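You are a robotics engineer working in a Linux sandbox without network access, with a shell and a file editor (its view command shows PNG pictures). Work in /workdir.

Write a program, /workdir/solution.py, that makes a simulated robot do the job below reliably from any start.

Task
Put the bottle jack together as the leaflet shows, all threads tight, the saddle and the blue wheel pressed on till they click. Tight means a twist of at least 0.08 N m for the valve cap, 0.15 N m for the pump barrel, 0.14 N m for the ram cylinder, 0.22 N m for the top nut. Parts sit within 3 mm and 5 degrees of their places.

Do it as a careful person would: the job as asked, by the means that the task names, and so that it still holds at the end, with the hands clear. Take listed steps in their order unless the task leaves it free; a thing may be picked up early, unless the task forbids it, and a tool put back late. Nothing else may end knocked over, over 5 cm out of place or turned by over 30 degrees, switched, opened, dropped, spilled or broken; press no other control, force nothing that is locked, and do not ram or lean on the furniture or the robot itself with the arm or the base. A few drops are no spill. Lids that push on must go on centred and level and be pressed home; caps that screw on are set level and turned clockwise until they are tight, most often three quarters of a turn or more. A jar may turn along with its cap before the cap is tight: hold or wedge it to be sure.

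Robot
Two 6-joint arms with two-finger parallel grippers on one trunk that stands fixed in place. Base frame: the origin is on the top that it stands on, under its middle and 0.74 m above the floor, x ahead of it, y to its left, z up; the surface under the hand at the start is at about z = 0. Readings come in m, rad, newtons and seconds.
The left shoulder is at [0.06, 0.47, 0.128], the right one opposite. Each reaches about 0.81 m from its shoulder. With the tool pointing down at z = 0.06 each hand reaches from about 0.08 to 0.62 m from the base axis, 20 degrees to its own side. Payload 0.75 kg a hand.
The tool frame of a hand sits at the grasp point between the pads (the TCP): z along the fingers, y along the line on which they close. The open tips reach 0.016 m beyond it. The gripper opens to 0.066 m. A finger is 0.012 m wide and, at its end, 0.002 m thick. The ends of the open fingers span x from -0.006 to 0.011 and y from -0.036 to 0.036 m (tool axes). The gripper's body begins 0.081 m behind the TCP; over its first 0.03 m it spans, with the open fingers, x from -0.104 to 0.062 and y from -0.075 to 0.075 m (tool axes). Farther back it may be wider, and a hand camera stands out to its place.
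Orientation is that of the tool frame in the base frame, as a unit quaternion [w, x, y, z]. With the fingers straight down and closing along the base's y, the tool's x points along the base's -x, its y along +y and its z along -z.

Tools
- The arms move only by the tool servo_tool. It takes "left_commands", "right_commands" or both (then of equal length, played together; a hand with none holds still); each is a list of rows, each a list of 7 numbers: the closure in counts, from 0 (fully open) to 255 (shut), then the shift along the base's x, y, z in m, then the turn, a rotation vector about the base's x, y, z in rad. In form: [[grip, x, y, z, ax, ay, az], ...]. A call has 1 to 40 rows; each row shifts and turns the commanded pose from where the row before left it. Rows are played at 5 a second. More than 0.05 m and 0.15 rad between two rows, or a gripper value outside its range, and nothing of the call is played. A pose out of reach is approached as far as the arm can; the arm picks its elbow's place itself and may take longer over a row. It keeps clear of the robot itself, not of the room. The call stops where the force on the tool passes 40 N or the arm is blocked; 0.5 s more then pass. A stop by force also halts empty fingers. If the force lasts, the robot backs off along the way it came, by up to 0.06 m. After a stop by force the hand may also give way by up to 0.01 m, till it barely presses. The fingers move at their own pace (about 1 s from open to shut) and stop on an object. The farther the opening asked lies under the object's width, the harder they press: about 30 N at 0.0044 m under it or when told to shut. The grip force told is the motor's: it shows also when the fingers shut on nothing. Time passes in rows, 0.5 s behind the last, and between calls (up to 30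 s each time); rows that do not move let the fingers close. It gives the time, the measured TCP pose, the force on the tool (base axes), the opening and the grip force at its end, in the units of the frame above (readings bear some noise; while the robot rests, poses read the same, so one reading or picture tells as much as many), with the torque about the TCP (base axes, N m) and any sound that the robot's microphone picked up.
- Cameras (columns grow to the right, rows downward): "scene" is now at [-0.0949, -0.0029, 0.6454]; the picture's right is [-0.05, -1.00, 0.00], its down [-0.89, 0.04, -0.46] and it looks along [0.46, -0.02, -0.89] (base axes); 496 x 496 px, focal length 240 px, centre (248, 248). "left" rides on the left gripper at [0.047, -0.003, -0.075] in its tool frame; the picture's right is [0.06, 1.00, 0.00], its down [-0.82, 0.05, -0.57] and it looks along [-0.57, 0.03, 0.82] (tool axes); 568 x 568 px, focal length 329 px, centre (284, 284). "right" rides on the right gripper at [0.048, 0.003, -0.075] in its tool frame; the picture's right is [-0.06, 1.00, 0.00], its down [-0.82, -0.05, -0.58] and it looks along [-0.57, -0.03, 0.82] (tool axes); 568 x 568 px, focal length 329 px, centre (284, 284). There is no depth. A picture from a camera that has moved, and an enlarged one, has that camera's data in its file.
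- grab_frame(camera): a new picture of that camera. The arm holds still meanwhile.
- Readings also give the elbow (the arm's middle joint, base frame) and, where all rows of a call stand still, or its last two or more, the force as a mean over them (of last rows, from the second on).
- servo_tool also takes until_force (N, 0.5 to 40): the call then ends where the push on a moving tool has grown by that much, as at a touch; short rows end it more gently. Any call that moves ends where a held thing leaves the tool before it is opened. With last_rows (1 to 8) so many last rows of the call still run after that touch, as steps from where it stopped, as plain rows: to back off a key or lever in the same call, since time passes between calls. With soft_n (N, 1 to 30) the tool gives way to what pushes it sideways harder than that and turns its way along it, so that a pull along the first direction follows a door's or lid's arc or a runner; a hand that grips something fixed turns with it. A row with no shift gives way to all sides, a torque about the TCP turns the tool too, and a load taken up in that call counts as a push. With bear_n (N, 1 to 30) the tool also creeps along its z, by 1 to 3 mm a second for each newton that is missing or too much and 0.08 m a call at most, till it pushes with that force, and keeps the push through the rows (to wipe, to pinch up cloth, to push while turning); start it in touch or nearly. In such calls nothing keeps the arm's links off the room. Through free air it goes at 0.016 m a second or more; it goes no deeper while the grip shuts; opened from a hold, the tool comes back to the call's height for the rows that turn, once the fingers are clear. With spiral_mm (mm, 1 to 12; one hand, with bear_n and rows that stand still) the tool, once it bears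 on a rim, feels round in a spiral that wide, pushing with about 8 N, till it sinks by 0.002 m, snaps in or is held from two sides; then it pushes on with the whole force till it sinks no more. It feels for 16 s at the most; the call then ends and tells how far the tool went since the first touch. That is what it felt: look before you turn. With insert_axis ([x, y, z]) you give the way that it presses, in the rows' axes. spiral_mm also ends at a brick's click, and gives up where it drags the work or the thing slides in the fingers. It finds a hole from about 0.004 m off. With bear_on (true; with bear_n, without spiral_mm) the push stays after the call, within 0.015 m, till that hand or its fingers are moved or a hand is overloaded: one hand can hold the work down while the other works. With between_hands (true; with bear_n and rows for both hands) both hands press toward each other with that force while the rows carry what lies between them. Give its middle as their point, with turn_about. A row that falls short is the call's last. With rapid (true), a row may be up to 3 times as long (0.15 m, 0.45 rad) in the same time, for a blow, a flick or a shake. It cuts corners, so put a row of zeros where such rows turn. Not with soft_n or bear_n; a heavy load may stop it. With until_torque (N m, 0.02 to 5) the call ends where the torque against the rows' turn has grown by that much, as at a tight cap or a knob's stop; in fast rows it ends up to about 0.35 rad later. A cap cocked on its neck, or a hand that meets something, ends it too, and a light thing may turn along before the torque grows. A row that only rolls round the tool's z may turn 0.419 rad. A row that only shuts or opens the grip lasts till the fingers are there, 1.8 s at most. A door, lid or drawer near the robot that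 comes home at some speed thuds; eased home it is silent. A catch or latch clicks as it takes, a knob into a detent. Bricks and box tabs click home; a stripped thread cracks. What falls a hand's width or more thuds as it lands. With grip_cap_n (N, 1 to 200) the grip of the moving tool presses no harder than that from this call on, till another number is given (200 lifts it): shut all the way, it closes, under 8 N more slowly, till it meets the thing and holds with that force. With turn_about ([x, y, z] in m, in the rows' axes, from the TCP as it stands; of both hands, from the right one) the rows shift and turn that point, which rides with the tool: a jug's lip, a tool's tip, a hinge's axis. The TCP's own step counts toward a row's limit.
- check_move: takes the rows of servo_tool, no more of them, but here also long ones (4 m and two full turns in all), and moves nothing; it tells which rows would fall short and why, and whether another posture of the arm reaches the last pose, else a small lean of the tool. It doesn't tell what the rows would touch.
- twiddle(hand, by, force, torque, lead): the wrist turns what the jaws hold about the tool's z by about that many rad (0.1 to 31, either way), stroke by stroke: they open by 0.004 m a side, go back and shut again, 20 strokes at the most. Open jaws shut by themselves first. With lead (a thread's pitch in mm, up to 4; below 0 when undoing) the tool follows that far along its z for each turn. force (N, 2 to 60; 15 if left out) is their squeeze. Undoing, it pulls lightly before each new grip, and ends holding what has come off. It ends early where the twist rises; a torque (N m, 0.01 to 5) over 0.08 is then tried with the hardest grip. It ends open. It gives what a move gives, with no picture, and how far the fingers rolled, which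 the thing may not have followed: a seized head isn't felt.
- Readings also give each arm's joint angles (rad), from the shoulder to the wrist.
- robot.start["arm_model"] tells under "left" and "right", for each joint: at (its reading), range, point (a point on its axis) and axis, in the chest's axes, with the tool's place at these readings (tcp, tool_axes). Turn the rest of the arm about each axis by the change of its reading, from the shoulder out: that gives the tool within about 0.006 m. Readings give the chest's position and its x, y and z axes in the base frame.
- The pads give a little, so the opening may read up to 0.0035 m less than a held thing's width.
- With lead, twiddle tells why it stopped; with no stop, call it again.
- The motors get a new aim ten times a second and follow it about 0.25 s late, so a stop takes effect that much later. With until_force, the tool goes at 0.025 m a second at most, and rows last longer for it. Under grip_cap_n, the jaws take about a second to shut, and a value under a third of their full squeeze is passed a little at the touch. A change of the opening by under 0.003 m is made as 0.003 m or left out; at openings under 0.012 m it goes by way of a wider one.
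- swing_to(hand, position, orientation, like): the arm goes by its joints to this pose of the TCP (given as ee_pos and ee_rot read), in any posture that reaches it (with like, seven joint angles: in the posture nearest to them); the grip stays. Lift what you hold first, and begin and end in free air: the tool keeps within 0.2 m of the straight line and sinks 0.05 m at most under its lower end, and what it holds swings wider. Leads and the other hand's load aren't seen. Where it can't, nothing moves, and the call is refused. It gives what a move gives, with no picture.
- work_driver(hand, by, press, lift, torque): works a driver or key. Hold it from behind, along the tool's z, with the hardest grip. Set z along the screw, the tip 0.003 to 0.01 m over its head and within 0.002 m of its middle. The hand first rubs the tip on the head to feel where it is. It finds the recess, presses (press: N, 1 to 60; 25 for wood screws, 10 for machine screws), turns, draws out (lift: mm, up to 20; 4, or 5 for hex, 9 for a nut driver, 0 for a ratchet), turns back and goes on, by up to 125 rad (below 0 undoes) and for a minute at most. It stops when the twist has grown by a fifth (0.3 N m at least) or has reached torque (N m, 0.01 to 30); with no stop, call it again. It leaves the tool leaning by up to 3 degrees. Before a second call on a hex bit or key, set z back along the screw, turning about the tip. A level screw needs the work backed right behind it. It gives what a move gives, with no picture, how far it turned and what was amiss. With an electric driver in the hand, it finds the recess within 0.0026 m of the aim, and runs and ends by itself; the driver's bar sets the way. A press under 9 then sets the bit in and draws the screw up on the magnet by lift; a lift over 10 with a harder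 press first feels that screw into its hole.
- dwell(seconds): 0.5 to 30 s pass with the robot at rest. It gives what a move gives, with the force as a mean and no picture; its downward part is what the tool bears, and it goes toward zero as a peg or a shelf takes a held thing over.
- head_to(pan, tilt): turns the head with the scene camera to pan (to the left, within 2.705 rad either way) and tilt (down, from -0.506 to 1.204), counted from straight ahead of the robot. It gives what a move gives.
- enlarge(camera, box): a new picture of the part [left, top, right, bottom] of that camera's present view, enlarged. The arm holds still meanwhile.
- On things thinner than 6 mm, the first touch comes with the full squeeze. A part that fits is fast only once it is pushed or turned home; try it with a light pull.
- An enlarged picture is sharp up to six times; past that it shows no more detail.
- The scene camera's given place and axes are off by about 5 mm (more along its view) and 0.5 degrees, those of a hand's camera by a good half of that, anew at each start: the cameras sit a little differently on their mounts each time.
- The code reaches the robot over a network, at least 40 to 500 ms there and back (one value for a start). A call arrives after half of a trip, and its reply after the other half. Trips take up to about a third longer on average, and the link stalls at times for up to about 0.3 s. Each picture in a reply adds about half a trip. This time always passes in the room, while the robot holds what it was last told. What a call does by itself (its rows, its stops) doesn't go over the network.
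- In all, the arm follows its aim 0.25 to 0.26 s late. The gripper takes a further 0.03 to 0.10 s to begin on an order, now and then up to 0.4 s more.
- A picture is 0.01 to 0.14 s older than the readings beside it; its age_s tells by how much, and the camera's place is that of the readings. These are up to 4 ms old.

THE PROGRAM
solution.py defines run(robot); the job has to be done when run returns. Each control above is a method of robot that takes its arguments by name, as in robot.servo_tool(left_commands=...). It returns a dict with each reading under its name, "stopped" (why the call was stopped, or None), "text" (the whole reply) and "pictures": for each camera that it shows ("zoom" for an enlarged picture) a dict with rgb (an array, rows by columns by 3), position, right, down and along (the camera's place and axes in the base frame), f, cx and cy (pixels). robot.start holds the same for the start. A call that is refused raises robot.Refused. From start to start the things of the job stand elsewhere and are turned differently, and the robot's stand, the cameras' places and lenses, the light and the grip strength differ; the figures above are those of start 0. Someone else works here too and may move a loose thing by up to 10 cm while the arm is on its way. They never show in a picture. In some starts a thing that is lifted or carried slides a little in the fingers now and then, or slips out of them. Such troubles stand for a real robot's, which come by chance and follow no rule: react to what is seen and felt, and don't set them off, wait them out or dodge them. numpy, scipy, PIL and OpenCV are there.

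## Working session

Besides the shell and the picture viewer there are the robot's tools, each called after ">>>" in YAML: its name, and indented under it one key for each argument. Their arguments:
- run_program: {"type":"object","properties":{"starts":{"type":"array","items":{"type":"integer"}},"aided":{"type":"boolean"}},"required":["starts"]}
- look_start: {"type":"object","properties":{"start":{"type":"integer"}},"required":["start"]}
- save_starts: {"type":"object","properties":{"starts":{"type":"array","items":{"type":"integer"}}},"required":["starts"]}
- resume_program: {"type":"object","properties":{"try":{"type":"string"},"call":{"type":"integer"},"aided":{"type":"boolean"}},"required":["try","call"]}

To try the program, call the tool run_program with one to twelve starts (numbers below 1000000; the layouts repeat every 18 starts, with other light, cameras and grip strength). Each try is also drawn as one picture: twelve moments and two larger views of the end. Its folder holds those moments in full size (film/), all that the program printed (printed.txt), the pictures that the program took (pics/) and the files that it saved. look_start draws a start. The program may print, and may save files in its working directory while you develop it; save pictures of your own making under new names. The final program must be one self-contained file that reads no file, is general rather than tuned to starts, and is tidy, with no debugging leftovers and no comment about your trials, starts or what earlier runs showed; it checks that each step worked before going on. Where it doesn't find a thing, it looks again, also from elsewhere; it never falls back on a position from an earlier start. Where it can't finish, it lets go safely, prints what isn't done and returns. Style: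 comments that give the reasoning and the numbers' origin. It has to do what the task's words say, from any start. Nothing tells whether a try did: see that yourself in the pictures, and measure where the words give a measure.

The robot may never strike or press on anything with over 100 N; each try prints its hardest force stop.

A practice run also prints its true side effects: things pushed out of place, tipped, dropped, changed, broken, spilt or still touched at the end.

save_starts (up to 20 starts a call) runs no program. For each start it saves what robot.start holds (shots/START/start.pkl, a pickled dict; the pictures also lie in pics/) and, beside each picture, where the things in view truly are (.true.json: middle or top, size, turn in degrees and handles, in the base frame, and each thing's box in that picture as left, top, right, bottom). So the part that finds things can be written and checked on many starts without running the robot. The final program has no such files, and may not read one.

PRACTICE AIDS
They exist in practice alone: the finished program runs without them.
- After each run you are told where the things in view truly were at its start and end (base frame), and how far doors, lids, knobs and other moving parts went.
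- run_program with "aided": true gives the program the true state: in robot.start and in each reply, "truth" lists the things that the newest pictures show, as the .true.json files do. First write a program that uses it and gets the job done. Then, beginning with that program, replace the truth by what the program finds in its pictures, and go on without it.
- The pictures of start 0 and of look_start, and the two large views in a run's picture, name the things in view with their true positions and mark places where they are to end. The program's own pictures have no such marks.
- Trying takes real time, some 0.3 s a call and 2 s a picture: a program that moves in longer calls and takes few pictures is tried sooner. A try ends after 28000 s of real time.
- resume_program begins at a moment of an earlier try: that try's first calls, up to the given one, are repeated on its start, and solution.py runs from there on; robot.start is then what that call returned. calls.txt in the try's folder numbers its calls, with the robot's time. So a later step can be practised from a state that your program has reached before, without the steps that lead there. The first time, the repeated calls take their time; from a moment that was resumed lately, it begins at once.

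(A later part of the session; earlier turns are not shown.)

```bash
cd /workdir/dev; sed -n 1,330p m9*.py
```

```text
# ---------------------------------------------------------------- handling things

SPRINGINESS = 0.87 * MM   # how far the aim lies beyond a touch for each newton
TIPS = np.array([3, 0, 16.6]) * MM   # the middle between the fingertips, in the tool's axes


class Hands(Bench):
    """Taking things up, setting them down and sliding the base."""

    def lookout(self, arm, thing, tool):
        """Joint angles from which to look at a thing before it is taken: on the way in, unless the
        view from there is too flat or too close to tell where it lies."""
        room, poses = self.room(arm), [drawn_back(tool, 0.07)]
        for far, lean in itertools.product((0.19, 0.25), (0, 0.3, -0.3, 0.6, -0.6)):
            rot = turn(tool[:3, 1] * lean) @ swing(tool[:3, 2], -Z) @ tool[:3, :3]
            poses.append(pose(thing.centre - rot @ carry(arm.mount, [0, -0.2 * far, far]), rot))
        for T in poses:
            camera, q = T @ arm.mount, arm.joints(T)
            seen = carry(inv(camera) @ thing.T, skin_of(thing.kind))
            if (unit(thing.centre - camera[:3, 3])[2] < -0.7 and np.mean(np.abs(seen[:, :2] / seen[:, 2:]).max(axis=1) < 0.8) > 0.9
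                    and (T is poses[0] or leeway(q) > 0 and room.clearance(q, OPEN) > 0.015)):
                return q
        return arm.joints(poses[0])

    def refind(self, arm, thing, tool):
        """Correct a loose thing's pose from a picture by the hand that is to take it."""
        solids = SHAPE[thing.kind]
        self.travel(arm, self.lookout(arm, thing, tool))
        for again in (False, True):
            pic = self.go_and_look(arm, thing.centre, 0.22) if again else arm.look()
            if pic is None:
                break
            others = seen_by(pic, self.bodies(without=[thing])) + arm.in_view()
            reach = 0.025 * pic.f / np.linalg.norm(thing.centre - pic.T[:3, 3])
            score, T = settle(pic, solids, thing.T, reach, others)
            # From afar, the ends of these are hard to tell apart.
            if thing.kind in ("barrel", "lever", "ram") and abs(T[2, 2]) < 0.5:
                other_way = settle(pic, solids, spun(solids, T, HALF), 6, others)
                log("other way", other_way[0])
                if other_way[0] > score + 0.02:
                    score, T = other_way
            log("refind", thing.kind, score, (T - thing.T)[:3, 3] * 1e3, turn_of(T @ inv(thing.T))[2] / DEG, pic=pic, kind=thing.kind, T=T, width=arm.width, mount=arm.mount)
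            if score > 0.62:
                thing.T = T
                return
        self.loose.remove(thing)
        raise Trouble("the %s is not where it was" % thing.kind)

    def check_load(self, arm, pic):
        """Correct the load's pose in the fingers. It is taken to have slid only where that fits the picture clearly better."""
        thing, held = arm.load
        prior, pads, fingers = inv(arm.mount) @ held, inv(held) @ pose(PAD), arm.in_view(load=False)
        solids = SHAPE[thing.kind]

        def fitted(start, doubt, reaches):
            T = start
            for reach in reaches:
                T, share, _ = fit(pic, solids, T, doubt, fingers, reach, start, pads)
            return share, T

        first = fitted(prior, [0.7 * MM, 0.4 * MM, 0.7 * MM, 0.3 * DEG, 0.5 * DEG, 0.3 * DEG], (6, 4))
        swivels = np.arange(-40, 41, 8) * DEG if first[0] < 0.6 else [0]
        second = max((fitted(prior @ pads @ pose(rot=Y * swivel) @ inv(pads), [3 * MM, 0.7 * MM, 3 * MM, DEG, 6 * DEG, DEG],
                             (10, 4) if swivel else (20, 10, 4)) for swivel in swivels), key=lambda trial: trial[0])
        seen = arm.mount @ (second if second[0] > first[0] + 0.08 else first)[1]
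        log("load", thing.kind, arm.width * 1e3, *[(round(s, 2), step_between(pose(PAD), arm.mount @ T @ pads) * ([1e3] * 3 + [1 / DEG] * 3)) for s, T in (first, second)], pic=pic, kind=thing.kind, held=held, seen=seen, mount=arm.mount, width=arm.width)
        arm.load = thing, seen

    def check_base(self, arm, pic):
        """Correct the base's place. Gives its pose as seen from here, which takes in what the arm's own is still off by."""
        others = seen_by(pic, self.bodies(without=[self.base])) + arm.in_view()
        T = prior = inv(pic.T) @ self.base.T
        for reach in (12, 5):
            T, share, _ = fit(pic, self.base.solids, T, [4 * MM, 4 * MM, 1.5 * MM, 0.3 * DEG, 0.3 * DEG, 2 * DEG], others, reach, prior)
        seen = pic.T @ T
        log("base", share, step_between(self.base.T, seen) * ([1e3] * 3 + [1 / DEG] * 3), pic=pic, Tc=T, mount=arm.mount, width=arm.width, n=len(self.to_fit))
        if share < 0.35:
            raise Trouble("the base is not where it was")
        self.base.T = upright(seen)
        return seen

    def close_on(self, arm, tool, kind, without=()):
        """Go in to a hold, with the fingers as far open as there is room for, and close them."""
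        width, room = HOLDS[kind][0] * MM, self.room(arm, without)
        way = [arm.joints(drawn_back(tool, by)) for by in (0, 0.015)]
        arm.open_to(width + next((more for more in (0.018, 0.013) if all(
            room.clearance(q, min(OPEN, width + more), enough=MM, table=False) >= MM for q in way)), 0.008))
        if arm.off(drawn_back(tool, 0.07), TIPS) > 0.022:
            self.travel(arm, arm.joints(drawn_back(tool, 0.07)))
        arm.line_to(drawn_back(tool, 0.025))
        arm.settle_at(drawn_back(tool, 0.025), 2.5 * MM)
        arm.settle_at(tool, 0.8 * MM)
        arm.settle_at(tool, 1.5 * MM)
        log("at hold", step_between(tool, arm.T) * 1e3)
        if kind in RINGS and arm.hold[0] == FLUSH:
            self.bear(arm, -Z, 2)
        arm.grip(0)
        log("gripped", arm.width * 1e3, step_between(tool, arm.T) * 1e3)

    def pick(self, thing, move):
        """Take a thing up, unless it turns out to lie so differently that the move has to be planned anew."""
        arm, width = move.arm, HOLDS[thing.kind][0] * MM
        thing.T, arm.hold = move.start.T, move.hold
        self.park(self.other(arm))
        arm.open_to(width + 0.018)
        self.refind(arm, thing, move.take)
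        hold = inv(move.start.T) @ move.take
        site = Site({arm: self.room(arm, [thing])}, thing.kind, thing.T)
        strain, way = site.strain(arm, thing.T @ hold)
        if strain == np.inf or site.squeeze(arm, way) == np.inf or np.linalg.norm(turn_of(inv(move.start.T) @ thing.T)) > 0.5:
            return False
        self.close_on(arm, thing.T @ hold, thing.kind, [thing])
        self.loose.remove(thing)
        if abs(arm.width - width) > min(3.5 * MM, 0.7 * width):
            raise Trouble("the fingers did not close on the %s" % thing.kind)
        held = inv(arm.T) @ thing.T
        # The fingers have brought it into the middle between them.
        arm.load = thing, shifted(held, -Y * carry(held, carry(hold, PAD))[1])
        self.ease(arm)
        # The first millimetres go slowly and straight, off the washer's peg and clear of the neighbours.
        start = arm.T
        for height in (0.006, 0.013):
            arm.step_to(shifted(start, Z * height))
        # Under a load the arm trails its aim by centimetres.
        arm.settle_at(shifted(start, Z * 0.04), 6 * MM)
        return True

    def aim(self, arm, S, tool):
        """The tool's pose that puts its load at S, turned about the load's axis so as to be like tool."""
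        thing, held = arm.load
        spin = yaw_of(inv(S) @ tool @ held)
        if thing.kind == "lever":
            spin = np.round(spin / HALF) * HALF
        return S @ pose(rot=Z * spin) @ inv(held)

    def bear(self, arm, way, force, seconds=1.0, **options):
        arm.push = -way[2] * force
        return arm.play([STILL] * round(seconds * 5), bear_n=force, insert_axis=[float(v) for v in way], **options)

    def circle(self, arm, radius):
        """Go once round a small circle with a light push down. The hand trails its aim by some 1.5 mm."""
        angles = np.linspace(0, 1.25 * FULL, 16)
        marks = np.zeros((len(angles) + 2, 6))
        marks[1:-1, :2] = radius * np.c_[np.cos(angles), np.sin(angles)]
        return arm.play(np.diff(marks, axis=0), bear_n=2, insert_axis=[0, 0, -1])

    def press(self, arm, tool, force, done=lambda: False):
        """Press straight down over a pose of the tool, up to a force. Bearing down strays by a millimetre
        for each 4 N, so it goes in steps that take that out. Gives how far over that pose the hand gets."""
        wound = np.zeros(6)
        for _ in range(24):
            if done() or arm.force[2] > force:
                break
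            wound += arm.step_to(shifted(tool, Z * ((arm.T - tool)[2, 3] - 0.003)))
            log("press", (arm.T - tool)[:3, 3] * 1e3, arm.force)
        arm.play([STILL] * 4)
        height = (arm.T - tool)[2, 3]
        arm.shift_aim(-wound)
        return height

    def ease(self, arm):
        """Take the downward push off, so that the hand doesn't lurch when it opens. What the
        reading has beyond the push that was asked for is the joints' friction."""
        push, arm.push = min(arm.force[2], arm.push + 1), 0
        if push > 2:
            arm.play([np.r_[Z * push * SPRINGINESS, 0, 0, 0]])

    def let_go(self, arm):
        self.ease(arm)
        if arm.closure == 255:
            arm.grip(opening(arm.width))
        arm.load = None
        log("let go", arm.T[:3, 3] * 1e3, arm.force)
        # The first millimetres go in steps, as the hand strays sideways when it sets off.
        start, room = arm.T, self.room(arm)
        for by in (0.005, 0.012):
            arm.step_to(drawn_back(start, by))
        ends = [q for q in (arm.joints(drawn_back(start, by)) for by in (0.045, 0.065, 0.085)) if leeway(q) > -0.05]
        if ends:
            arm.line_to(tool_at(arm.shoulder, next((q for q in ends if room.clearance(q, arm.width) > 0.012), ends[-1])))

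    def put(self, arm, S, tool):
        """Set the load down on the table."""
        thing, _ = arm.load
        self.travel(arm, arm.joints(shifted(self.aim(arm, S, tool), Z * 0.04)))
        self.check_load(arm, arm.look())
        tool = self.aim(arm, S, tool)
        arm.line_to(shifted(tool, Z * 0.012), speed=0.012)
        arm.settle_at(shifted(tool, Z * 0.003), 1.5 * MM)
        reply = self.bear(arm, -Z, 2, 1.4)
        log("put", state(arm, tool, Z, reply))
        thing.T = shifted(S, ((arm.T @ arm.load[1])[:3, 3] - S[:3, 3]) * [1, 1, 0])
        self.loose.append(thing)
        self.let_go(arm)

    def set_down(self, arm):
        """Set the load down wherever that is easiest. The fingertips stand out beyond a ring, which falls that little."""
        thing, _ = arm.load
        lift = (FLUSH - arm.hold[0]) * MM if thing.kind in RINGS else 0
        cost, tool, stage = min(((*stage.best(arm, arm.hold), stage) for stage in
                                 stages({arm: self.room(arm)}, thing.kind, [arm.T[:3, 3]], lift)),
                                key=lambda offer: offer[0], default=(np.inf, None, None))
        if cost == np.inf:
            raise Trouble("there is no place to set the %s down" % thing.kind)
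        self.put(arm, stage.T, tool)
        thing.T = shifted(thing.T, -Z * lift)

    def set_aside(self, thing, places):
        """Take one step toward getting a thing clear of the base at these places."""
        thing = blocker(self, thing, None) or thing
        move = move_aside(self, thing, places)
        log("aside", thing.kind, move.cost, move.arm.side, move.goal.T[:3, 3] * 1e3)
        if self.pick(thing, move):
            self.put(move.arm, move.goal.T, move.leave)

    def slide_base(self, slide):
        """Pull the base along by its post. The aim is always a centimetre ahead, so it runs on till the base follows."""
        arm = slide.arm
        self.park(self.other(arm))
        arm.open_to(0.05)
        self.travel(arm, arm.joints(drawn_back(self.base.T @ slide.hold, 0.07)))
        start = upright(self.check_base(arm, arm.look()))
        self.close_on(arm, start @ slide.hold, "base")
        if abs(arm.width - HOLDS["base"][0] * MM) > 6 * MM and abs(arm.width - 0.023) > 3.5 * MM:
            raise Trouble("the fingers did not close on the base's post")
        hold, scale = inv(start) @ arm.T, np.array([1, 1, 0, 0, 0, 0.1])
        whole = row_between(start, slide.goal) * scale
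        length, wound = np.linalg.norm(whole), np.zeros(6)
        # Pulling up by some 9 N takes that much off the table's friction.
        arm.play([np.r_[Z * 0.008, 0, 0, 0]])
        for _ in range(2):
            for _ in range(10 + int(length / 0.003)):
                self.base.T = upright(arm.T @ inv(hold))
                done = row_between(start, self.base.T) * scale @ whole / length
                if done > length - 0.002:
                    break
                wound += arm.step_to(between(start, slide.goal, min(1, (max(done, 0) + 0.01) / length)) @ hold)
                log("drag", done * 1e3, step_between(slide.goal, arm.T @ inv(hold)) * ([1e3] * 3 + [1 / DEG] * 3), arm.force, arm.width * 1e3)
            # The post twists in the fingers by some degrees, which has to be made up for.
            pic = arm.look()
            share, seen, _ = self.base_in(pic, arm)
            log("dragged", share, step_between(slide.goal, pic.T @ seen) * ([1e3] * 3 + [1 / DEG] * 3))
            if share > 0.45:
                self.base.T = upright(pic.T @ seen)
                hold = inv(self.base.T) @ arm.T
        arm.shift_aim(-wound)
        arm.play([np.r_[-Z * 0.008, 0, 0, 0]])
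        self.let_go(arm)
        self.measure_base()

    def place_base(self):
        """See to it that the base stands where the arms reach all of it and the handle has room."""
        for _ in range(3):
            slide = None if suits(self, self.base.T, 1.7) else best_slide(self)
            if slide is None:
                return
            log("slide", slide.arm.side, slide.cost, (slide.goal - self.base.T)[:2, 3], wrap(yaw_of(slide.goal) - yaw_of(self.base.T)) / DEG, [t.kind for t in slide.in_the_way(self)])
            for _ in range(12):
                for thing in slide.in_the_way(self)[:1]:
                    self.set_aside(thing, slide.places)
            if slide.in_the_way(self):
                raise Trouble("the base's way can't be cleared")
            self.slide_base(slide)


# ---------------------------------------------------------------- the job

PATIENCE = 7200   # seconds after which no step is tried anew; the job takes about a third of that


class Job(Hands):

    def fetch(self, seat):
        """Take a part for that seat, by way of the table if need be. Gives the arm, and its tool's pose at the seat."""
        for arm in self.arms.values():
            if arm.load:
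                site = seat_site({arm: Room(arm, self.bodies())}, seat, self.base)
                cost, tool = site.best(arm, arm.hold) if arm.load[0].kind == seat.kind else (np.inf, None)
                if cost < np.inf:
                    return arm, tool
                self.set_down(arm)
        for _ in range(12):
            things = [thing for thing in self.loose if thing.kind == seat.kind]
            if not things:
                raise Trouble("the %s is not to be seen" % seat.kind)
            thing = min(things, key=lambda thing: np.linalg.norm(thing.centre - self.base.centre))
            other = blocker(self, thing, seat)
            if other:
                self.set_aside(other, [self.base.T])
                continue
            move = first_move(self, thing, seat)
            log("plan", seat.kind, move.cost, move.arm.side, "tilts", [round(np.arccos(np.clip(-T[2, 2], -1, 1)) / DEG) for T in (move.take, move.leave)], "to", move.goal.T[:3, 3] * 1e3, "cam", (inv(self.base.T) @ move.leave)[:2, 0], "hold", move.hold)
            if self.pick(thing, move):
                if move.goal.seat:
                    return move.arm, move.leave
                self.put(move.arm, move.goal.T, move.leave)
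        raise Trouble("the %s can't be taken" % seat.kind)

    def bring(self, arm, seat, tool):
        """Bring the load to just before its seat. Gives the tool's pose with it seated."""
        out = self.base.T[:3, :3] @ seat.way
        self.park(self.other(arm))
        self.travel(arm, arm.joints(shifted(self.aim(arm, self.base.T @ seat.entry, tool), out * (seat.clear + 0.024))))
        for back in (seat.clear + 0.012, seat.depth + 0.002):
            pic = arm.look()
            self.check_load(arm, pic)
            tool = self.aim(arm, self.check_base(arm, pic) @ seat.entry, tool)
            self.advance(arm, tool, out, back)
        for _ in range(4):
            left, aside = self.miss(arm, tool, out)
            if aside > 0.5 * MM:
                arm.step_to(shifted(tool, out * max(left - 0.5 * MM, seat.depth + 0.7 * MM)))
                log("trim", state(arm, tool, out))
        return tool

    @staticmethod
    def miss(arm, tool, out):
        """How far the load's leading end is from where it is with the tool at that pose: along the way in, and across it."""
        end = arm.load[1][:3, 3]
        off = carry(arm.T, end) - carry(tool, end)
        return off @ out, np.linalg.norm(np.cross(off, out))

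    def advance(self, arm, tool, out, back):
        """Go in till the tool is that far back from a pose. Steps that all go the same way leave the joints' friction
        as it is, so each takes out what the last one strayed by. It ends where the hand doesn't follow."""
        left, stuck = self.miss(arm, tool, out)[0], 0
        for _ in range(40):
            if left < back + MM or stuck == 2:
```

```bash
cd /workdir/dev; sed -n 330,650p m9*.py
```

```text
            if left < back + MM or stuck == 2:
                break
            was = left
            arm.step_to(shifted(tool, out * max(back, left - np.clip(0.4 * (left - back), 0.003, 0.014))))
            left = self.miss(arm, tool, out)[0]
            stuck = stuck + 1 if left > was - 0.7 * MM else 0
            log("advance", state(arm, tool, out))

    def push_in(self, arm, seat, tool):
        """Push the load in lightly. Where it catches on a rim, feel round for the way in. Gives how far it is short of its seat."""
        out = self.base.T[:3, :3] @ seat.way

        def left():
            return self.miss(arm, tool, out)[0]

        # Under the spiral's 8 N a washer or a spring would swivel out of the fingers.
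        frail = seat.kind in ("washer", "spring")
        if not frail:
            self.advance(arm, tool, out, seat.depth - 0.003)
        for radius in (0, 1.7, 2.5, 3.3, 4) if frail else (0, 3):
            if radius and frail:
                reply = self.circle(arm, radius * MM)
                log("circle", state(arm, tool, out, reply))
            elif radius:
                reply = self.bear(arm, -out, 8, spiral_mm=radius)
                log("spiral", state(arm, tool, out, reply))
            was = np.inf
            for _ in range(12):
                if left() > was - 0.5 * MM:
                    break
                was = left()
                # A push strays sideways, so a long bore is followed in steps once the part is in it.
                if seat.short + 0.02 < was < seat.depth - 0.008:
                    self.advance(arm, tool, out, seat.short + 0.01)
                reply = self.bear(arm, -out, 2 if frail else 4, 1 + np.clip(left() - seat.short, 0, 0.016) / 0.016)
                log("bear", state(arm, tool, out, reply))
            # Fingers that have taken a valve low meet the port first; let go, it drops the rest.
            if left() < seat.short + (7 if seat.kind == "valve" else 2.5) * MM:
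                return left()
        raise Trouble("the %s does not go in" % seat.kind)

    def push_lever_home(self, arm, seat, tool):
        """Slide the lever along the fork's floor up to its back wall, which brings the holes in line."""
        out = self.base.T[:3, 0]
        home = shifted(tool, -out * np.linalg.norm(seat.entry - seat.T) + Z * self.miss(arm, tool, Z)[0])
        self.ease(arm)
        self.advance(arm, home, out, 0)
        for _ in range(2):
            reply = self.bear(arm, -out, 3)
            log("home", state(arm, home, out, reply))

    def withdraw(self, arm, seat):
        """Get a hand clear of whatever it was at, with its load if it has one."""
        if arm.load:
            out = self.base.T[:3, :3] @ seat.way
            off = (arm.T @ arm.load[1] - self.base.T @ seat.entry)[:3, 3]
            start, far = arm.T, seat.clear + 0.02 - off @ out
            if np.linalg.norm(np.cross(off, out)) > 0.015 or far < 0:
                out, far = Z, max(0, 0.05 - carry(arm.T @ arm.load[1], skin_of(arm.load[0].kind))[:, 2].min())
            self.ease(arm)
            for by in np.arange(0.005, far + 0.01, 0.012):
                arm.step_to(shifted(start, out * by))
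        elif self.room(arm).clearance(arm.q, arm.width) < 0.012 or arm.T[2, 3] < 0.15:
            self.let_go(arm)

    def insert(self, seat):
        """Fetch the part and put it on its seat. Gives the arm, which still holds it, and its tool's pose."""
        for last in (False, False, True):
            arm, tool = self.fetch(seat)
            tool, thing = self.bring(arm, seat, tool), arm.load[0]
            self.clicks = arm.clicks
            if seat.kind == "seal":
                arm.step_to(shifted(tool, Z * seat.short))
                return arm, tool
            short = self.push_in(arm, seat, tool)
            # The cylinder's ends look alike, but only one has a thread. The other sinks to the floor of the ring.
            if seat.kind != "cylinder" or short > 0.4 * seat.short or not thing.either_way or last:
                return arm, tool
            self.withdraw(arm, seat)
            self.set_down(arm)
            thing.T, thing.either_way = thing.T @ overturned(EITHER_WAY["cylinder"]), False

    def free_roll(self, arm, tool, width):
        """How far the open hand can roll back and forth from that pose, within its range and without touching."""
        room, q, roll = self.room(arm), arm.joints(tool), np.eye(6)[5]

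        def free(angle):
            return leeway(q + roll * angle) > 0 and room.clearance(q + roll * angle, width, enough=0.005, tips=False) > 2 * MM

        return [max([0, *itertools.takewhile(free, sign * np.arange(0.04, HALF, 0.04))], key=abs) for sign in (-1, 1)]

    def screw(self, arm, seat, tool):
        """Turn the part till it is tight, in strokes as long as there is room for."""
        kind, (torque, pitch) = seat.kind, SCREWED[seat.kind]
        size, (station, *_) = HOLDS[kind]
        width = min(OPEN, (size + (18 if kind == "nut" else 12)) * MM)
        thread = FULL * seat.short / (pitch * MM)

        def rolled(T, angle, down=0.0):
            return T @ pose(PAD + Z * down, Z * angle) @ pose(-PAD)

        # Each stroke starts with the pads squarely on the part's axis.
        square = self.base.T @ seat.T @ hold_on(station, 0, 0, 0)
        square = rolled(square, yaw_of(inv(square) @ tool))
        low, high = self.free_roll(arm, square, width)
        low, high = min(low, -stroke(kind) / 2), max(high, stroke(kind) / 2)
        low = max(low, min(-HALF / 2, high - HALF) - 0.6 * (kind == "nut"))
        flats = FULL / 6 if kind == "nut" else 0.01   # the fingers must come back onto the nut's flats
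        log("strokes", low, high)
        self.ease(arm)
        arm.load, turned, stops, firm = None, 0, 0, 0
        for _ in range(int(2.5 * thread / min(high - low, HALF)) + 8):
            back = low + (turned - low) % flats
            start = rolled(square, back, min(0, turned / thread - 1) * seat.short)
            arm.grip(width)
            arm.follow([np.r_[arm.q[:5], arm.joints(start)[5]]], speed=0.08, rapid=True)
            arm.settle_at(start, 1.2 * MM, PAD, tries=4)
            arm.grip(0)
            if abs(arm.width - size * MM) > (8 if kind == "nut" else 3.5) * MM:
                raise Trouble("the fingers did not close on the %s" % kind)
            # A stop takes a quarter of a second, so the end of the thread is neared slowly.
            by, brisk = min(high - back, HALF), 0.9 * thread - turned
            by, speed = (min(by, brisk), 0.035) if brisk > 0.3 and not stops else (by, 0.01)
            before, roll, twist = arm.T, arm.q[5], arm.twist
            reply = arm.follow([arm.joints(rolled(before, angle, angle / thread * seat.short + MM))
                                for angle in np.linspace(0, by, 12)[1:]], speed, until_torque=1.5 * torque)
            gain = arm.q[5] - roll
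            turned += gain
            if gain > 0.3:
                square = shifted(square, self.off_axis(before, arm.T, square))
            log("stroke", turned, "twist", twist, arm.twist, "off", step_between(start, before)[:3] * 1e3, (carry(arm.T, PAD) - carry(before, PAD)) * 1e3, "sq", (carry(square, PAD) - carry(self.base.T, seat.T[:3, 3]))[:2] * 1e3, arm.force, arm.width * 1e3, (reply["stopped"] or "")[:20], reply["text"].count("heard"))
            # One stop might be a rub. The thread is at its end when a fresh grip gets
            # no farther; thrice, if it should be longer than it has been so far.
            stops = stops + 1 if reply["stopped"] else 0
            firm = firm + 1 if stops and gain < 0.12 else 0
            if stops >= 2 and firm >= (1 if turned > 0.75 * thread else 3):
                return arm.grip(width)
            if turned > 2 * thread:
                break
        raise Trouble("the %s does not get tight" % kind)

    @staticmethod
    def off_axis(before, after, square):
        """By how much to shift the hand for its next stroke. The last one went round the part's true axis, which
        moves if the base does. Along the pads, the axis may lie anywhere on their middle 2.5 mm."""
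        R, a, b = (after @ inv(before))[:2, :2], carry(before, PAD)[:2], carry(after, PAD)[:2]
        along, across = before[:2, :2].T @ (np.linalg.solve(np.eye(2) - R, b - R @ a) - carry(square, PAD)[:2])
        return np.r_[before[:2, :2] @ np.clip([0.7 * (along - np.clip(along, -1.5 * MM, MM)), 0.5 * across], -2 * MM, 2 * MM), 0]

    def reach_over(self, seat, station, width, leans=(0,)):
        """Bring an empty hand over a part that is on its seat. Gives the arm, and its tool's pose for that place on the part."""
        site = seat_site(rooms_of(self, self.bodies()), Seat(seat.kind, seat.T[:3, 3] / MM, 20), self.base)
        site.width = width
        cost, tool, arm = min(((*site.best(arm, (station, lean * DEG, 0)), arm) for arm in self.arms.values() for lean in leans),
                              key=lambda offer: offer[0] + 0.3 * np.linalg.norm(offer[2].T[:3, 3] - site.T[:3, 3]))
        if cost == np.inf:
            raise Trouble("no hand can get at the %s" % seat.kind)
        log("reach over", seat.kind, cost, arm.side, (inv(self.base.T) @ tool)[:2, 0])
        hold = inv(self.base.T) @ tool
        self.park(self.other(arm))
        self.travel(arm, arm.joints(drawn_back(tool, 0.045)))
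        arm.grip(opening(width))
        return arm, self.check_base(arm, arm.look()) @ hold

    def press_seal(self, seat):
        """The seal lies on its spigot. Close the fingers round it to centre it, and press it down
        with both tips on its wall. They end its thickness over its seat if it is home."""
        for _ in range(3):
            arm, tool = self.reach_over(seat, 10, 0.056)
            tool = shifted(tool, (carry(self.base.T, seat.T[:3, 3]) - carry(tool, TIPS)))
            arm.settle_at(shifted(tool, Z * 0.002), 0.8 * MM)
            arm.grip(0.053)
            arm.grip(0.062)
            arm.step_to(shifted(tool, Z * 0.022))
            arm.grip(2 * WALL * MM - MM)
            arm.settle_at(shifted(tool, Z * 0.019), 0.6 * MM)
            height = self.press(arm, tool, 24)
            log("pressed", height * 1e3)
            self.let_go(arm)
            out = self.look_at(seat, arm, 0.3)
            if out is None or height < 6.5 * MM and out < 4 * MM:
                break
        return out

    def click(self, arm, seat):
        """Press the part on till it clicks, which takes up to 25 N: in the fingers, and where they slide on it, with their tips."""
        for force in (12, 19) if arm and arm.load else ():
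            if arm.clicks == self.clicks:
                reply = self.bear(arm, -Z, force, 2.4)
                log("press", force, state2(arm, arm.T, Z, reply))
        if arm and arm.clicks > self.clicks:
            return arm
        if arm:
            self.let_go(arm)
        top = 2 * middle(SHAPE[seat.kind])[2]
        arm, tool = self.reach_over(seat, top / MM + 7, 0.006, (0, 15, -15, 30, -30))
        tool = shifted(tool, carry(self.base.T @ seat.T, Z * top) - carry(tool, TIPS))
        arm.grip(0.006)
        arm.settle_at(shifted(tool, Z * (seat.short + 0.004)))
        clicks = arm.clicks
        self.press(arm, tool, 28, lambda: arm.clicks > clicks)
        return arm

    def stands_out(self, arm, seat, pic):
        """How well a picture shows the part at its seat, and by how much it is short of it. A seal may hang on
        its spigot, level or askew; with so many more poses to choose from, that has to fit clearly better."""
        base = inv(pic.T) @ self.check_base(arm, pic)
        others, home, trials = [(self.base.solids, base)] + arm.in_view(), base @ seat.T, []
        hanging = [pose(Z * 0.01), *(pose(Z * 0.006, turn(Z * side) @ X * 12 * DEG) for side in np.arange(0, FULL, FULL / 6))]
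        for rank, start in enumerate([np.eye(4)] + hanging * (seat.kind == "seal")):
            T = prior = home @ start
            for reach in (8, 4):
                T, share, _ = fit(pic, SHAPE[seat.kind], T, [0.6 * MM, 0.6 * MM, 2.5 * MM, DEG, DEG, 20 * DEG], others, reach, prior)
            trials.append((share - 0.18 * bool(rank), share, step_between(home, T)[2]))
        log("seated", seat.kind, np.array(trials[0][1:]) * [1, 1e3], np.array(max(trials)[1:]) * [1, 1e3], pic=pic, Tc=T, base=base, kind=seat.kind, n=len(self.to_fit), mount=arm.mount, width=arm.width)
        return max(trials)[1:]

    def look_at(self, seat, arm, enough):
        """By how much the part is short of its seat, or None if no view shows that share of its outline there.
        The hand that has just left it looks first; where that leaves doubt, the nearer hand looks from two sides."""
        place, views = carry(self.base.T @ seat.T, middle(SHAPE[seat.kind])), []
        for along in [None] * bool(arm) + [unit(self.base.T[:3, :3] @ [0, side, -1.5]) for side in (1, -1)]:
            if along is not None:
                arm = self.nearer_arm(place)
            pic = arm.look() if along is None else self.go_and_look(arm, place, 0.16, along)
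            with contextlib.suppress(Trouble):
                views += [self.stands_out(arm, seat, pic)] if pic else []
            if views and max(views)[0] > 0.45:
                break
        if not views:
            raise Trouble("the base is not where it was")
        return max(views)[1] if max(views)[0] > enough else None

    def fit_part(self, seat):
        arm = None
        if not self.placed:
            arm, tool = self.insert(seat)
            self.placed = True
        if seat.kind in SCREWED:
            if arm is None:
                arm, tool = self.reach_over(seat, HOLDS[seat.kind][1][0], HOLDS[seat.kind][0] * MM)
            self.screw(arm, seat, tool)
        elif seat.kind in CLICKED:
            arm = self.click(arm, seat)
        elif seat.kind == "tank" and arm:
            self.bear(arm, -Z, 12, 2)   # firmly onto its seal
        elif seat.kind == "lever" and arm:
            self.push_lever_home(arm, seat, tool)
        if arm:
            self.let_go(arm)
        # What has just been felt to go in needs less of a proof than what is found there after a trouble.
        out = self.press_seal(seat) if seat.kind == "seal" else self.look_at(seat, arm, 0.3)
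        if out is None:
            self.placed = False
            raise Trouble("the %s is not on its seat" % seat.kind)
        self.base.fitted = self.base.fitted + seat.solids
        self.to_fit.pop(0)
        self.placed = False

    def recover(self, seat, regrip):
        """After a trouble: get clear, and find out where everything is."""
        for arm in self.arms.values():
            if not self.parked(arm):
                self.last_seen = arm.T[:3, 3]
                self.placed &= not arm.load
                self.withdraw(arm, seat)
        self.refresh()
        for arm in self.arms.values():
            if heavy(arm) or arm.load and regrip:
                self.set_down(arm)
        self.measure_base()
        if self.placed or seat.kind in self.missing():
            self.placed = self.look_at(seat, None, 0.3 if self.placed else 0.45) is not None
        self.search(any_rest=True)

    def work(self):
        """Go through the steps. A step that goes wrong is tried again from what is then seen."""
        failures, settled = 0, False
        while self.to_fit:
            seat = self.to_fit[0]
            try:
                if failures:
                    self.recover(seat, regrip=failures % 2 == 0)
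                if not settled and not any(arm.load for arm in self.arms.values()):
                    self.place_base()
                    settled = True
                    save(self, "placed")  # DEV
                self.fit_part(seat)
                failures = 0
                save(self, str(len(STEPS) - len(self.to_fit) - 1))  # DEV
            except Trouble as trouble:
                print("Trouble with the %s: %s." % (seat.kind, trouble))
                log("TROUBLE", trouble)
                failures, settled = failures + 1, False
                save(self, "trouble%d" % Spy.calls)  # DEV
                if failures > 5 or max(arm.clock for arm in self.arms.values()) > PATIENCE:
                    raise

    def leave(self):
        """End with empty hands that are clear of everything."""
        for arm in self.arms.values():
            with contextlib.suppress(Trouble):
                if self.to_fit and not self.parked(arm):
                    self.withdraw(arm, self.to_fit[0])
                if arm.load:
                    self.set_down(arm)
                self.park(arm)


def run(robot):
    robot = Spy(robot)  # DEV
    job = Job(robot)
    try:
        job = begin(job)  # DEV
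        job.survey() if job.base.T is None else None  # DEV
        job.work()
        print("The jack is put together.")
    except (Trouble, robot.Refused) as trouble:
        print("Stopped, as %s. Not fitted: %s." % (trouble, ", ".join(seat.kind for seat in job.to_fit)))
    if job.base.T is not None:
        job.leave()
```

```bash
cd /workdir/dev; cat m8*.py
```

```text
# ---------------------------------------------------------------- where to take hold

PAD = np.array([2, 0, 10]) * MM   # the middle of the pads' flat ends, in the tool's axes

# For each kind: its width between the fingers and the places along its axis at which it may be taken,
# in mm, the best first. They leave the fingertips clear of what the part goes into.
HOLDS = {
    "valve": (10.6, [22.5, 13]), "cap": (28.1, [15]), "washer": (26.5, [1.5]), "barrel": (25, [32, 22]),
    "seal": (3, [4]), "cylinder": (30.7, [100, 62]), "ram": (22, [126, 80]), "tank": (49, [72, 50]),
    "nut": (46.2, [14]), "wheel": (24, [11.5]), "saddle": (31, [10.5]), "spring": (22, [14.5, 10]),
    "plunger": (25, [40]), "lever": (15.8, [52]), "pin": (20, [46]), "handle": (22, [95]), "base": (2 * FORK, [40]),
}
RINGS = ("washer", "seal")
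FLUSH = 7   # the place at which a ring is taken from the bare table: the fingertips are level with its underside
# The twist that the task asks for in N m, and the thread's pitch in mm.
SCREWED = {"cap": (0.08, 1.5), "barrel": (0.15, 1.5), "cylinder": (0.14, 2), "nut": (0.22, 2)}
# Weight in N and height of its middle in mm, of the parts heavy enough to swivel between the fingers.
HEAVY = {"cylinder": (3.3, 57), "ram": (4.1, 70), "tank": (3.2, 45), "nut": (2.3, 12), "lever": (2.0, 50), "handle": (1.6, 85)}
WALL = 24.6   # a seal squashes in a grip across it, so it is taken by its wall, this many mm from its middle
CLICKED = ("wheel", "saddle")
# Lines of sight over the part of a hand's picture that the fingers leave free.
SIGHTS = unit([(x, y, 1) for x in np.linspace(-0.75, 0.75, 9) for y in np.linspace(-0.75, -0.05, 5)])


def opening(width):
    """How far the fingers open to leave a part. Inside a seal there is little room."""
    return min(OPEN, width + (0.004 if width < 0.006 else 0.01))


def stroke(kind):
    """By how much the hand turns to and fro when it screws; beside the barrel the post is in the way."""
    return 0.56 if kind == "barrel" else np.pi / 3


class Seat:
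    """A part's place in the base's axes. It comes from the side that way points to, and starts to
    go in depth before it; from clear before it on, the hand is free to go any way. A light push
    leaves it short of its place by the length of a thread or a catch, or, for a thin ring, by what
    the fingertips stand out."""

    def __init__(self, kind, at, depth, clear=0, short=0, axis=Z, way=None, stand_off=0):
        self.kind, self.T = kind, pose(np.array(at) * MM, swing(Z, axis))
        self.entry = shifted(self.T, axis * stand_off * MM)
        self.depth, self.clear, self.short = depth * MM, max(depth, clear) * MM, short * MM
        self.way = axis if way is None else way
        self.solids = [solid.placed(self.T) for solid in SHAPE[kind]]


# The leaflet's steps 2 to 17.
STEPS = [
    *(Seat("valve", (*port, PLATE), 13.7) for port in PORTS),
    *(Seat("cap", (*port, 23.5), 8.2, 18, short=4.5) for port in PORTS),
    Seat("washer", (*STUD, PLATE), 12.8, short=5),
    Seat("barrel", (*STUD, 20.3), 10.5, short=4.5),
    Seat("seal", (*RING, PLATE), 15, short=15),
    Seat("cylinder", (*RING, PLATE), 11.2, short=6),
    Seat("ram", (*RING, PLATE), 115),
    Seat("tank", (*RING, 23), 30, 141),
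    Seat("seal", (*RING, 109), 34.5, 55.5, short=34.5),
    Seat("nut", (*RING, 114.5), 18.5, 50, short=8),
    Seat("wheel", (*WHEEL_STUD, 22.3), 10.4, short=3),
    Seat("saddle", (*RING, 154.5), 9.5, short=3),
    Seat("spring", (*STUD, 56), 5),
    Seat("plunger", (*STUD, 40.5), 20.5, 36),
    Seat("lever", (14, 0, PIVOT[2]), 17.5, axis=X, way=Z, stand_off=6),
    Seat("pin", (PIVOT[0], 19.5, PIVOT[2]), 34, axis=-Y),
    Seat("handle", (83, 0, PIVOT[2]), 38, axis=X),
]


def drawn_back(tool, by):
    return nudged(tool, [0, 0, -by, 0, 0, 0])


def hold_on(station, lean, aside, roll):
    """The tool's pose in a part's axes. With no lean it comes from the part's far end."""
    return pose((0, 0, station * MM), turn(Z * roll) @ DOWN @ turn(Y * lean)) @ pose(Y * aside * MM - PAD)


def rolls(kind, seated):
    """The turns about its axis at which a part can be held. Only square to the post can the hand work the barrel."""
    return np.arange(0, FULL, HALF if kind == "lever" or kind == "barrel" and seated else FULL / 6 if kind == "nut" else 15 * DEG)


def ways_to_hold(kind, T):
    """The holds on a part that lies at T, each with what it costs to take a lesser place on the part."""
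    stations = [FLUSH] if kind in RINGS and T[2, 3] < 0.01 else HOLDS[kind][1]
    return [((station, lean * DEG, aside), 0.2 * rank) for lean in sorted(range(-165, 181, 15), key=abs)
            for rank, station in enumerate(stations) for aside in ((WALL, -WALL) if kind == "seal" else (0,))]


class Site:
    """A pose at which a part lies, or is to be set, and how well each arm can hold it there."""

    def __init__(self, rooms, kind, T, seat=None, base=None):
        self.rooms, self.kind, self.T, self.seat, self.base = rooms, kind, T, seat, base
        self.width = HOLDS[kind][0] * MM
        self.known = {}

    def stations(self, tool):
        """The poses that the tool passes, from the hold on outward."""
        if self.seat is not None:
            out = self.base.T[:3, :3] @ self.seat.way
            last = 0 if self.kind in SCREWED or self.kind in CLICKED else self.seat.short
            way = [shifted(tool, out * d) for d in (last, self.seat.depth, self.seat.clear + 0.02)]
            return way + [drawn_back(way[0], 0.045)]
        return [tool, drawn_back(tool, 0.03), drawn_back(tool, 0.07), shifted(tool, Z * 0.04)]

    def strain(self, arm, tool):
        """How awkward that pose of the tool is for the arm, and its joint angles on the way out."""
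        tilt = np.arccos(np.clip(-tool[2, 2], -1, 1))
        if abs(tool[2, 1]) > 0.1 or tilt > 70 * DEG or (self.seat and self.kind in SCREWED and tilt > 5 * DEG):
            return np.inf, None
        way = np.array([arm.joints(T) for T in self.stations(tool)])
        if self.seat and self.kind in SCREWED:
            way = np.vstack([way, way[0] + np.outer([-0.5, 0.5], np.eye(6)[5]) * stroke(self.kind)])
        spare = min(map(leeway, way))
        # A load makes the arm hang, so that its aim is straighter than the elbow is.
        weight, bend = HEAVY.get(self.kind, (0, 0))[0], way[:, 2].min() - CRANK
        if spare < 0 or bend < 0.4 + 0.05 * weight or np.abs(way - way[0]).max() > 1.5:
            return np.inf, None
        stretch = (1 + 3 * weight) * max(0, 0.95 - bend) ** 2
        # The weights that the elbow, the wrist and the tool bring to bear on the shoulder, which stalls at some 12 N m.
        elbow, wrist, _ = links(arm.shoulder, way[0])
        levers = (np.array([elbow, wrist, tool[:3, 3]]) - arm.shoulder[:3, 3]) @ turn(Z * way[0][0]) @ X
        stretch += 2 * max(0, levers @ [9.3, 8.8, 3.9 + weight] - 10.5) ** 2
        return tilt ** 2 + stretch + 0.03 * abs(way[0][5]) + 3 * max(0, 0.15 - spare), way

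    def squeeze(self, arm, way):
        """How little room the hand has on that way. The fingertips may come closer to things than the rest."""
        room, least = self.rooms[arm], 0.012
        width = opening(self.width) if self.seat else min(OPEN, self.width + 0.008)
        for q in way:
            least = room.clearance(q, width, enough=least, tips=False)
            if least < 1.5 * MM:
                return np.inf
        tips = min(room.clearance(way[0], w, enough=0.008) for w in (width, self.width))
        if tips < (-1.5 * MM if self.seat else 0):
            return np.inf
        return 0.5 * (1 - least / 0.012) ** 2 + 0.25 * (1 - tips / 0.008) ** 2

    def blindness(self, arm, tool):
        """How badly the hand's camera sees the base when the part is about to go in."""
        if self.seat is None:
            return 0
        camera = self.stations(tool)[1] @ arm.mount
        far = cast([(self.base.solids, inv(camera) @ self.base.T)], SIGHTS)[0]
        near = np.mean(far < 0.07)
        return 2 * near + max(0, 0.5 - 1.5 * (np.mean(far < np.inf) - near))

    def best(self, arm, hold):
        """The least cost of a hold over the rolls about the part's axis, and the tool's pose for it."""
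        if (arm, hold) not in self.known:
            best = np.inf, None
            weight, height = HEAVY.get(self.kind, (0, 0))
            # The pads bear a twist of some 0.06 N m.
            if weight * abs(hold[0] - height) * MM * np.hypot(*self.T[:2, 2]) < 0.06:
                tools = [self.T @ hold_on(*hold, roll) for roll in rolls(self.kind, self.seat)]
                for (cost, way), tool in sorted(((self.strain(arm, T), T) for T in tools), key=lambda offer: offer[0][0]):
                    if cost >= best[0] - 0.01:
                        break
                    cost += self.blindness(arm, tool)
                    if cost < best[0]:
                        best = min(best, (cost + self.squeeze(arm, way), tool), key=lambda offer: offer[0])
            self.known[arm, hold] = best
        return self.known[arm, hold]

    def workable(self, bound=np.inf):
        return any(self.best(arm, hold)[0] + extra < bound for hold, extra in ways_to_hold(self.kind, self.T) for arm in self.rooms)


class Move:
    """The easiest way to take a part from one site to another, if there is one under the bound."""

    def __init__(self, start, goal, bound=np.inf):
        self.start, self.goal, self.cost = start, goal, np.inf
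        for (hold, cost), arm in itertools.product(ways_to_hold(start.kind, start.T), start.rooms):
            for site in sorted((start, goal), key=lambda site: not site.known):
                if cost < min(bound, self.cost):
                    cost += site.best(arm, hold)[0]
            if cost < min(bound, self.cost):
                self.cost, self.arm, self.hold = cost, arm, hold
                self.take, self.leave = start.best(arm, hold)[1], goal.best(arm, hold)[1]


def cheapest(moves):
    return min(moves, key=lambda move: move.cost)


def rooms_of(bench, bodies):
    return {arm: Room(arm, bodies) for arm in bench.arms.values()}


def sites_of(rooms, thing):
    """A loose thing's site; two, if it lies and either end may go first."""
    flips = [overturned(EITHER_WAY[thing.kind])] if thing.either_way and abs(thing.T[2, 2]) < 0.5 else []
    return [Site(rooms, thing.kind, thing.T @ flip) for flip in [np.eye(4), *flips]]


def seat_site(rooms, seat, base):
    return Site(rooms, seat.kind, base.T @ seat.entry, seat, base)


def stages(rooms, kind, near, lift=0.0):
    """Sites on the table at which a part can be set down: at eight spots with room around them, near to given points."""
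    room = next(iter(rooms.values()))
    grid = [np.array([x, y, 0]) for x in np.arange(0.1, 0.55, 0.025) for y in np.arange(-0.4, 0.41, 0.025)]
    gaps = [room.gap(p + np.outer([0.02, 0.08], Z), enough=0.1, table=False) for p in grid]
    merits = [gap - 0.1 * min(np.linalg.norm(p - n) for n in near) - 0.1 * abs(p[1]) for p, gap in zip(grid, gaps)]
    spots = []
    for k in np.argsort(merits)[::-1]:
        if gaps[k] > 0.035 and len(spots) < 8 and all(np.linalg.norm(grid[k] - p) > 0.07 for p in spots):
            spots.append(grid[k])
    rests = [rest for rest, _ in RESTS[kind] if rest[2, 2] > -0.5 and carry(rest, skin_of(kind))[:, 2].min() < 5 * MM]
    poses = [pose(spot + Z * lift, Z * yaw) @ rest for spot in spots for rest in rests
             for yaw in (np.arange(0, FULL, 45 * DEG) if abs(rest[2, 2]) < 0.5 else [0])]
    return [Site(rooms, kind, T) for T in poses if room.gap(carry(T, skin_of(kind)), table=False) > 0.02]


def first_move(bench, thing, seat):
    """The first move of the easiest route to the seat. A part that lies the wrong way, or out of
    reach of the arm that can fit it, is set down on the table on the way, once or twice."""
    rooms = rooms_of(bench, bench.bodies(without=[thing]))
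    starts, goal = sites_of(rooms, thing), seat_site(rooms, seat, bench.base)
    best = cheapest(Move(start, goal) for start in starts)
    least, stop = best.cost, 1.5   # a stop on the way costs as much as a tool that leans by 70 degrees
    if least < stop + 0.5:
        return best
    reached, leading = [], []
    for stage in sorted(stages(rooms, thing.kind, [thing.centre, bench.base.centre]), key=lambda stage: -stage.T[2, 2]):
        if least < 3.5 * stop and stage.T[2, 2] < 0.5 < goal.T[2, 2]:
            break
        first = cheapest(Move(start, stage, least - stop) for start in starts)
        last = Move(stage, goal, least - stop)
        reached, leading = reached + [first], leading + [last]
        detour = sum(np.linalg.norm((stage.T - end.T)[:2, 3]) for end in (starts[0], goal)) - np.linalg.norm((goal.T - thing.T)[:2, 3])
        if first.cost + stop + last.cost + detour < least:
            best, least = first, first.cost + stop + last.cost + detour
    for first, last in sorted(itertools.product(reached, leading), key=lambda pair: pair[0].cost + pair[1].cost):
        spare = least - (first.cost + last.cost + 2 * stop)
        if least > 3.5 * stop and spare > 0 and Move(first.goal, last.start, spare).cost < spare:
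            return first
    if least == np.inf:
        raise Trouble("there is no way to bring the %s to its place" % thing.kind)
    return best


def blocker(bench, thing, seat):
    """The loose part, if any, that keeps the hands from a thing or from its seat."""
    for where in [thing.centre] + ([carry(bench.base.T, seat.T[:3, 3])] if seat else []):
        near = sorted((t for t in bench.loose if t is not thing), key=lambda t: np.linalg.norm((t.centre - where)[:2]))
        for count in range(min(len(near), 6) + 1):
            rooms = rooms_of(bench, bench.bodies(without=[thing, *near[:count]]))
            sites = sites_of(rooms, thing) if np.array_equal(where, thing.centre) else [seat_site(rooms, seat, bench.base)]
            if any(site.workable() for site in sites):
                if count:
                    return near[count - 1]
                break
    return None


def move_aside(bench, thing, places):
    """The move that takes a thing out of the way, and a hand's width from the base at each of its places."""
    bodies = bench.bodies(without=[thing])
    spots = stages(rooms_of(bench, bodies + [([box(RED, -110, 110, -70, 70, 0, 60)], B) for B in places]
                            + [([rod(RED, 50, 0, 60)], upright(thing.T))]), thing.kind, [thing.centre])
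    rooms = rooms_of(bench, bodies)
    starts, best = sites_of(rooms, thing), None
    for spot in spots:
        move = cheapest(Move(start, Site(rooms, thing.kind, spot.T), best.cost if best else np.inf) for start in starts)
        if move.cost < np.inf:
            best = move
    if best is None:
        raise Trouble("the %s is in the way and can't be moved" % thing.kind)
    return best


# ---------------------------------------------------------------- where the base is to stand

def handle_room(bench, B):
    """How much room the handle has on its way into a base at B."""
    seat = STEPS[-1]
    axis = carry(B @ seat.T, np.outer(np.linspace(0.02, 0.165 + seat.clear + 0.024, 12), Z))
    return Room(bench.arms["left"], [thing.body for thing in bench.fixtures]).gap(axis, 0.012)


def suits(bench, B, bound):
    """Whether all steps that are left can be done on a base at B, none with a cost over the bound.
    Rings can't be handed over, as they are hard to take from the bare table."""
    if handle_room(bench, B) < 0.008:
        return False
    base = Thing("base", B)
    rings = [thing for thing in bench.loose if thing.kind in RINGS and thing.T[2, 3] > 0.01]
    for n, seat in reversed(list(enumerate(bench.to_fit))):
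        base.fitted = bench.base.fitted + [solid for earlier in bench.to_fit[:n] for solid in earlier.solids]
        rooms = rooms_of(bench, [thing.body for thing in [base, *bench.fixtures]])
        site = seat_site(rooms, seat, base)
        if not site.workable(bound) or any(Move(Site(rooms, ring.kind, ring.T), site, bound).cost > bound
                                           for ring in rings if ring.kind == seat.kind):
            log("unsuited", seat.kind, B[:2, 3], yaw_of(B) / DEG)
            return False
    return True


class Slide:
    """The easiest way to slide the base to a goal, held low on its post. It is too heavy to be lifted."""

    def __init__(self, bench, goal):
        self.goal, self.cost = goal, np.inf
        self.places = [between(bench.base.T, goal, share) for share in np.linspace(0, 1, 7)]
        fixed = [thing.body for thing in bench.fixtures]
        sites = [Site(rooms_of(bench, fixed + [(bench.base.solids, B)]), "base", B) for B in self.places]
        for arm, lean, roll in itertools.product(bench.arms.values(), range(-45, 46, 15), range(0, 360, 90)):
            hold = pose(X * 22 * MM) @ hold_on(HOLDS["base"][1][0], lean * DEG, 0, roll * DEG)
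            strains, ways = zip(*(site.strain(arm, site.T @ hold) for site in sites))
            # Pulling takes the arm's strength as a load does, so it keeps its elbow bent.
            if max(strains) < np.inf and np.abs(np.diff([way[0] for way in ways], axis=0)).max() < 1:
                cost = max(strains) + 6 * max(0, 0.95 + CRANK - min(way[0][2] for way in ways)) ** 2
                if cost < self.cost:
                    cost += max(site.squeeze(arm, way) for site, way in zip(sites, ways))
                if cost < self.cost:
                    self.cost, self.arm, self.hold, self.ways = cost, arm, hold, ways

    def in_the_way(self, bench):
        """The loose things that the base or the hand would meet."""
        def meets_hand(thing):
            room = Room(self.arm, [thing.body])
            return any(room.clearance(q, 0.05, enough=0.008) < 0.008 for q in [*self.ways[0], *self.ways[-1], *(w[0] for w in self.ways)])

        return [thing for thing in bench.loose if swept(self.places, carry(thing.T, skin_of(thing.kind))).any() or meets_hand(thing)]


def swept(places, points):
    """Which points come within 12 mm of the base's plate at one of its places."""
    return np.any([np.all(np.abs(carry(inv(B), points)[:, :2]) < [0.099, 0.059], axis=1) for B in places], axis=0)


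def best_slide(bench):
    """The least slide after which the base suits all steps well, if there is one. The left arm has to reach the
    base's middle with a bent elbow, as the rings are on its side. A part that is in the way counts like 8 cm of sliding."""
    start, room = bench.base.T, Room(bench.arms["left"], [thing.body for thing in bench.fixtures])
    rack = next((thing.centre for thing in bench.loose if thing.kind in RINGS), start[:3, 3])
    shoulder = bench.nearer_arm(rack).shoulder[:3, 3]
    skins = [carry(thing.T, skin_of(thing.kind)[::3]) for thing in bench.loose]
    rim, offers = np.array([(x, y, 10) for x, y in rounded(87, 47, 12)] + [(x, y, 10) for x in (-40, 0, 40) for y in (-47, 47)]) * MM, []
    for dx, dy, yaw in itertools.product(np.arange(-0.2, 0.21, 0.025), np.arange(-0.2, 0.21, 0.025), np.arange(-120, 121, 15) * DEG):
        B = shifted(start, [dx, dy, 0]) @ pose(rot=Z * yaw)
        if 0.28 < np.linalg.norm((carry(B, [RING[0] * MM, 0, 0]) - shoulder)[:2]) < 0.475 and handle_room(bench, B) > 0.03:
            places = [between(start, B, share) for share in np.linspace(0, 1, 5)]
            if room.gap(np.vstack([carry(place, rim) for place in places[1:]]), table=False) > 0.015:
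                hits = np.add.reduceat(swept(places, np.vstack(skins)), np.cumsum([0] + [len(skin) for skin in skins[:-1]]))
                length = np.hypot(dx, dy) + 0.08 * abs(yaw)
                offers.append((length + 0.08 * np.count_nonzero(hits), length, B))
    best, least = None, np.inf
    for guess, length, B in sorted(offers, key=lambda offer: offer[0])[:80]:
        if guess < least - 0.01:
            slide = Slide(bench, B)
            cost = length + 0.08 * len(slide.in_the_way(bench)) if slide.cost < np.inf else np.inf
            if cost < least - 0.01 and suits(bench, B, 1.35):
                best, least = slide, cost
    return best
```

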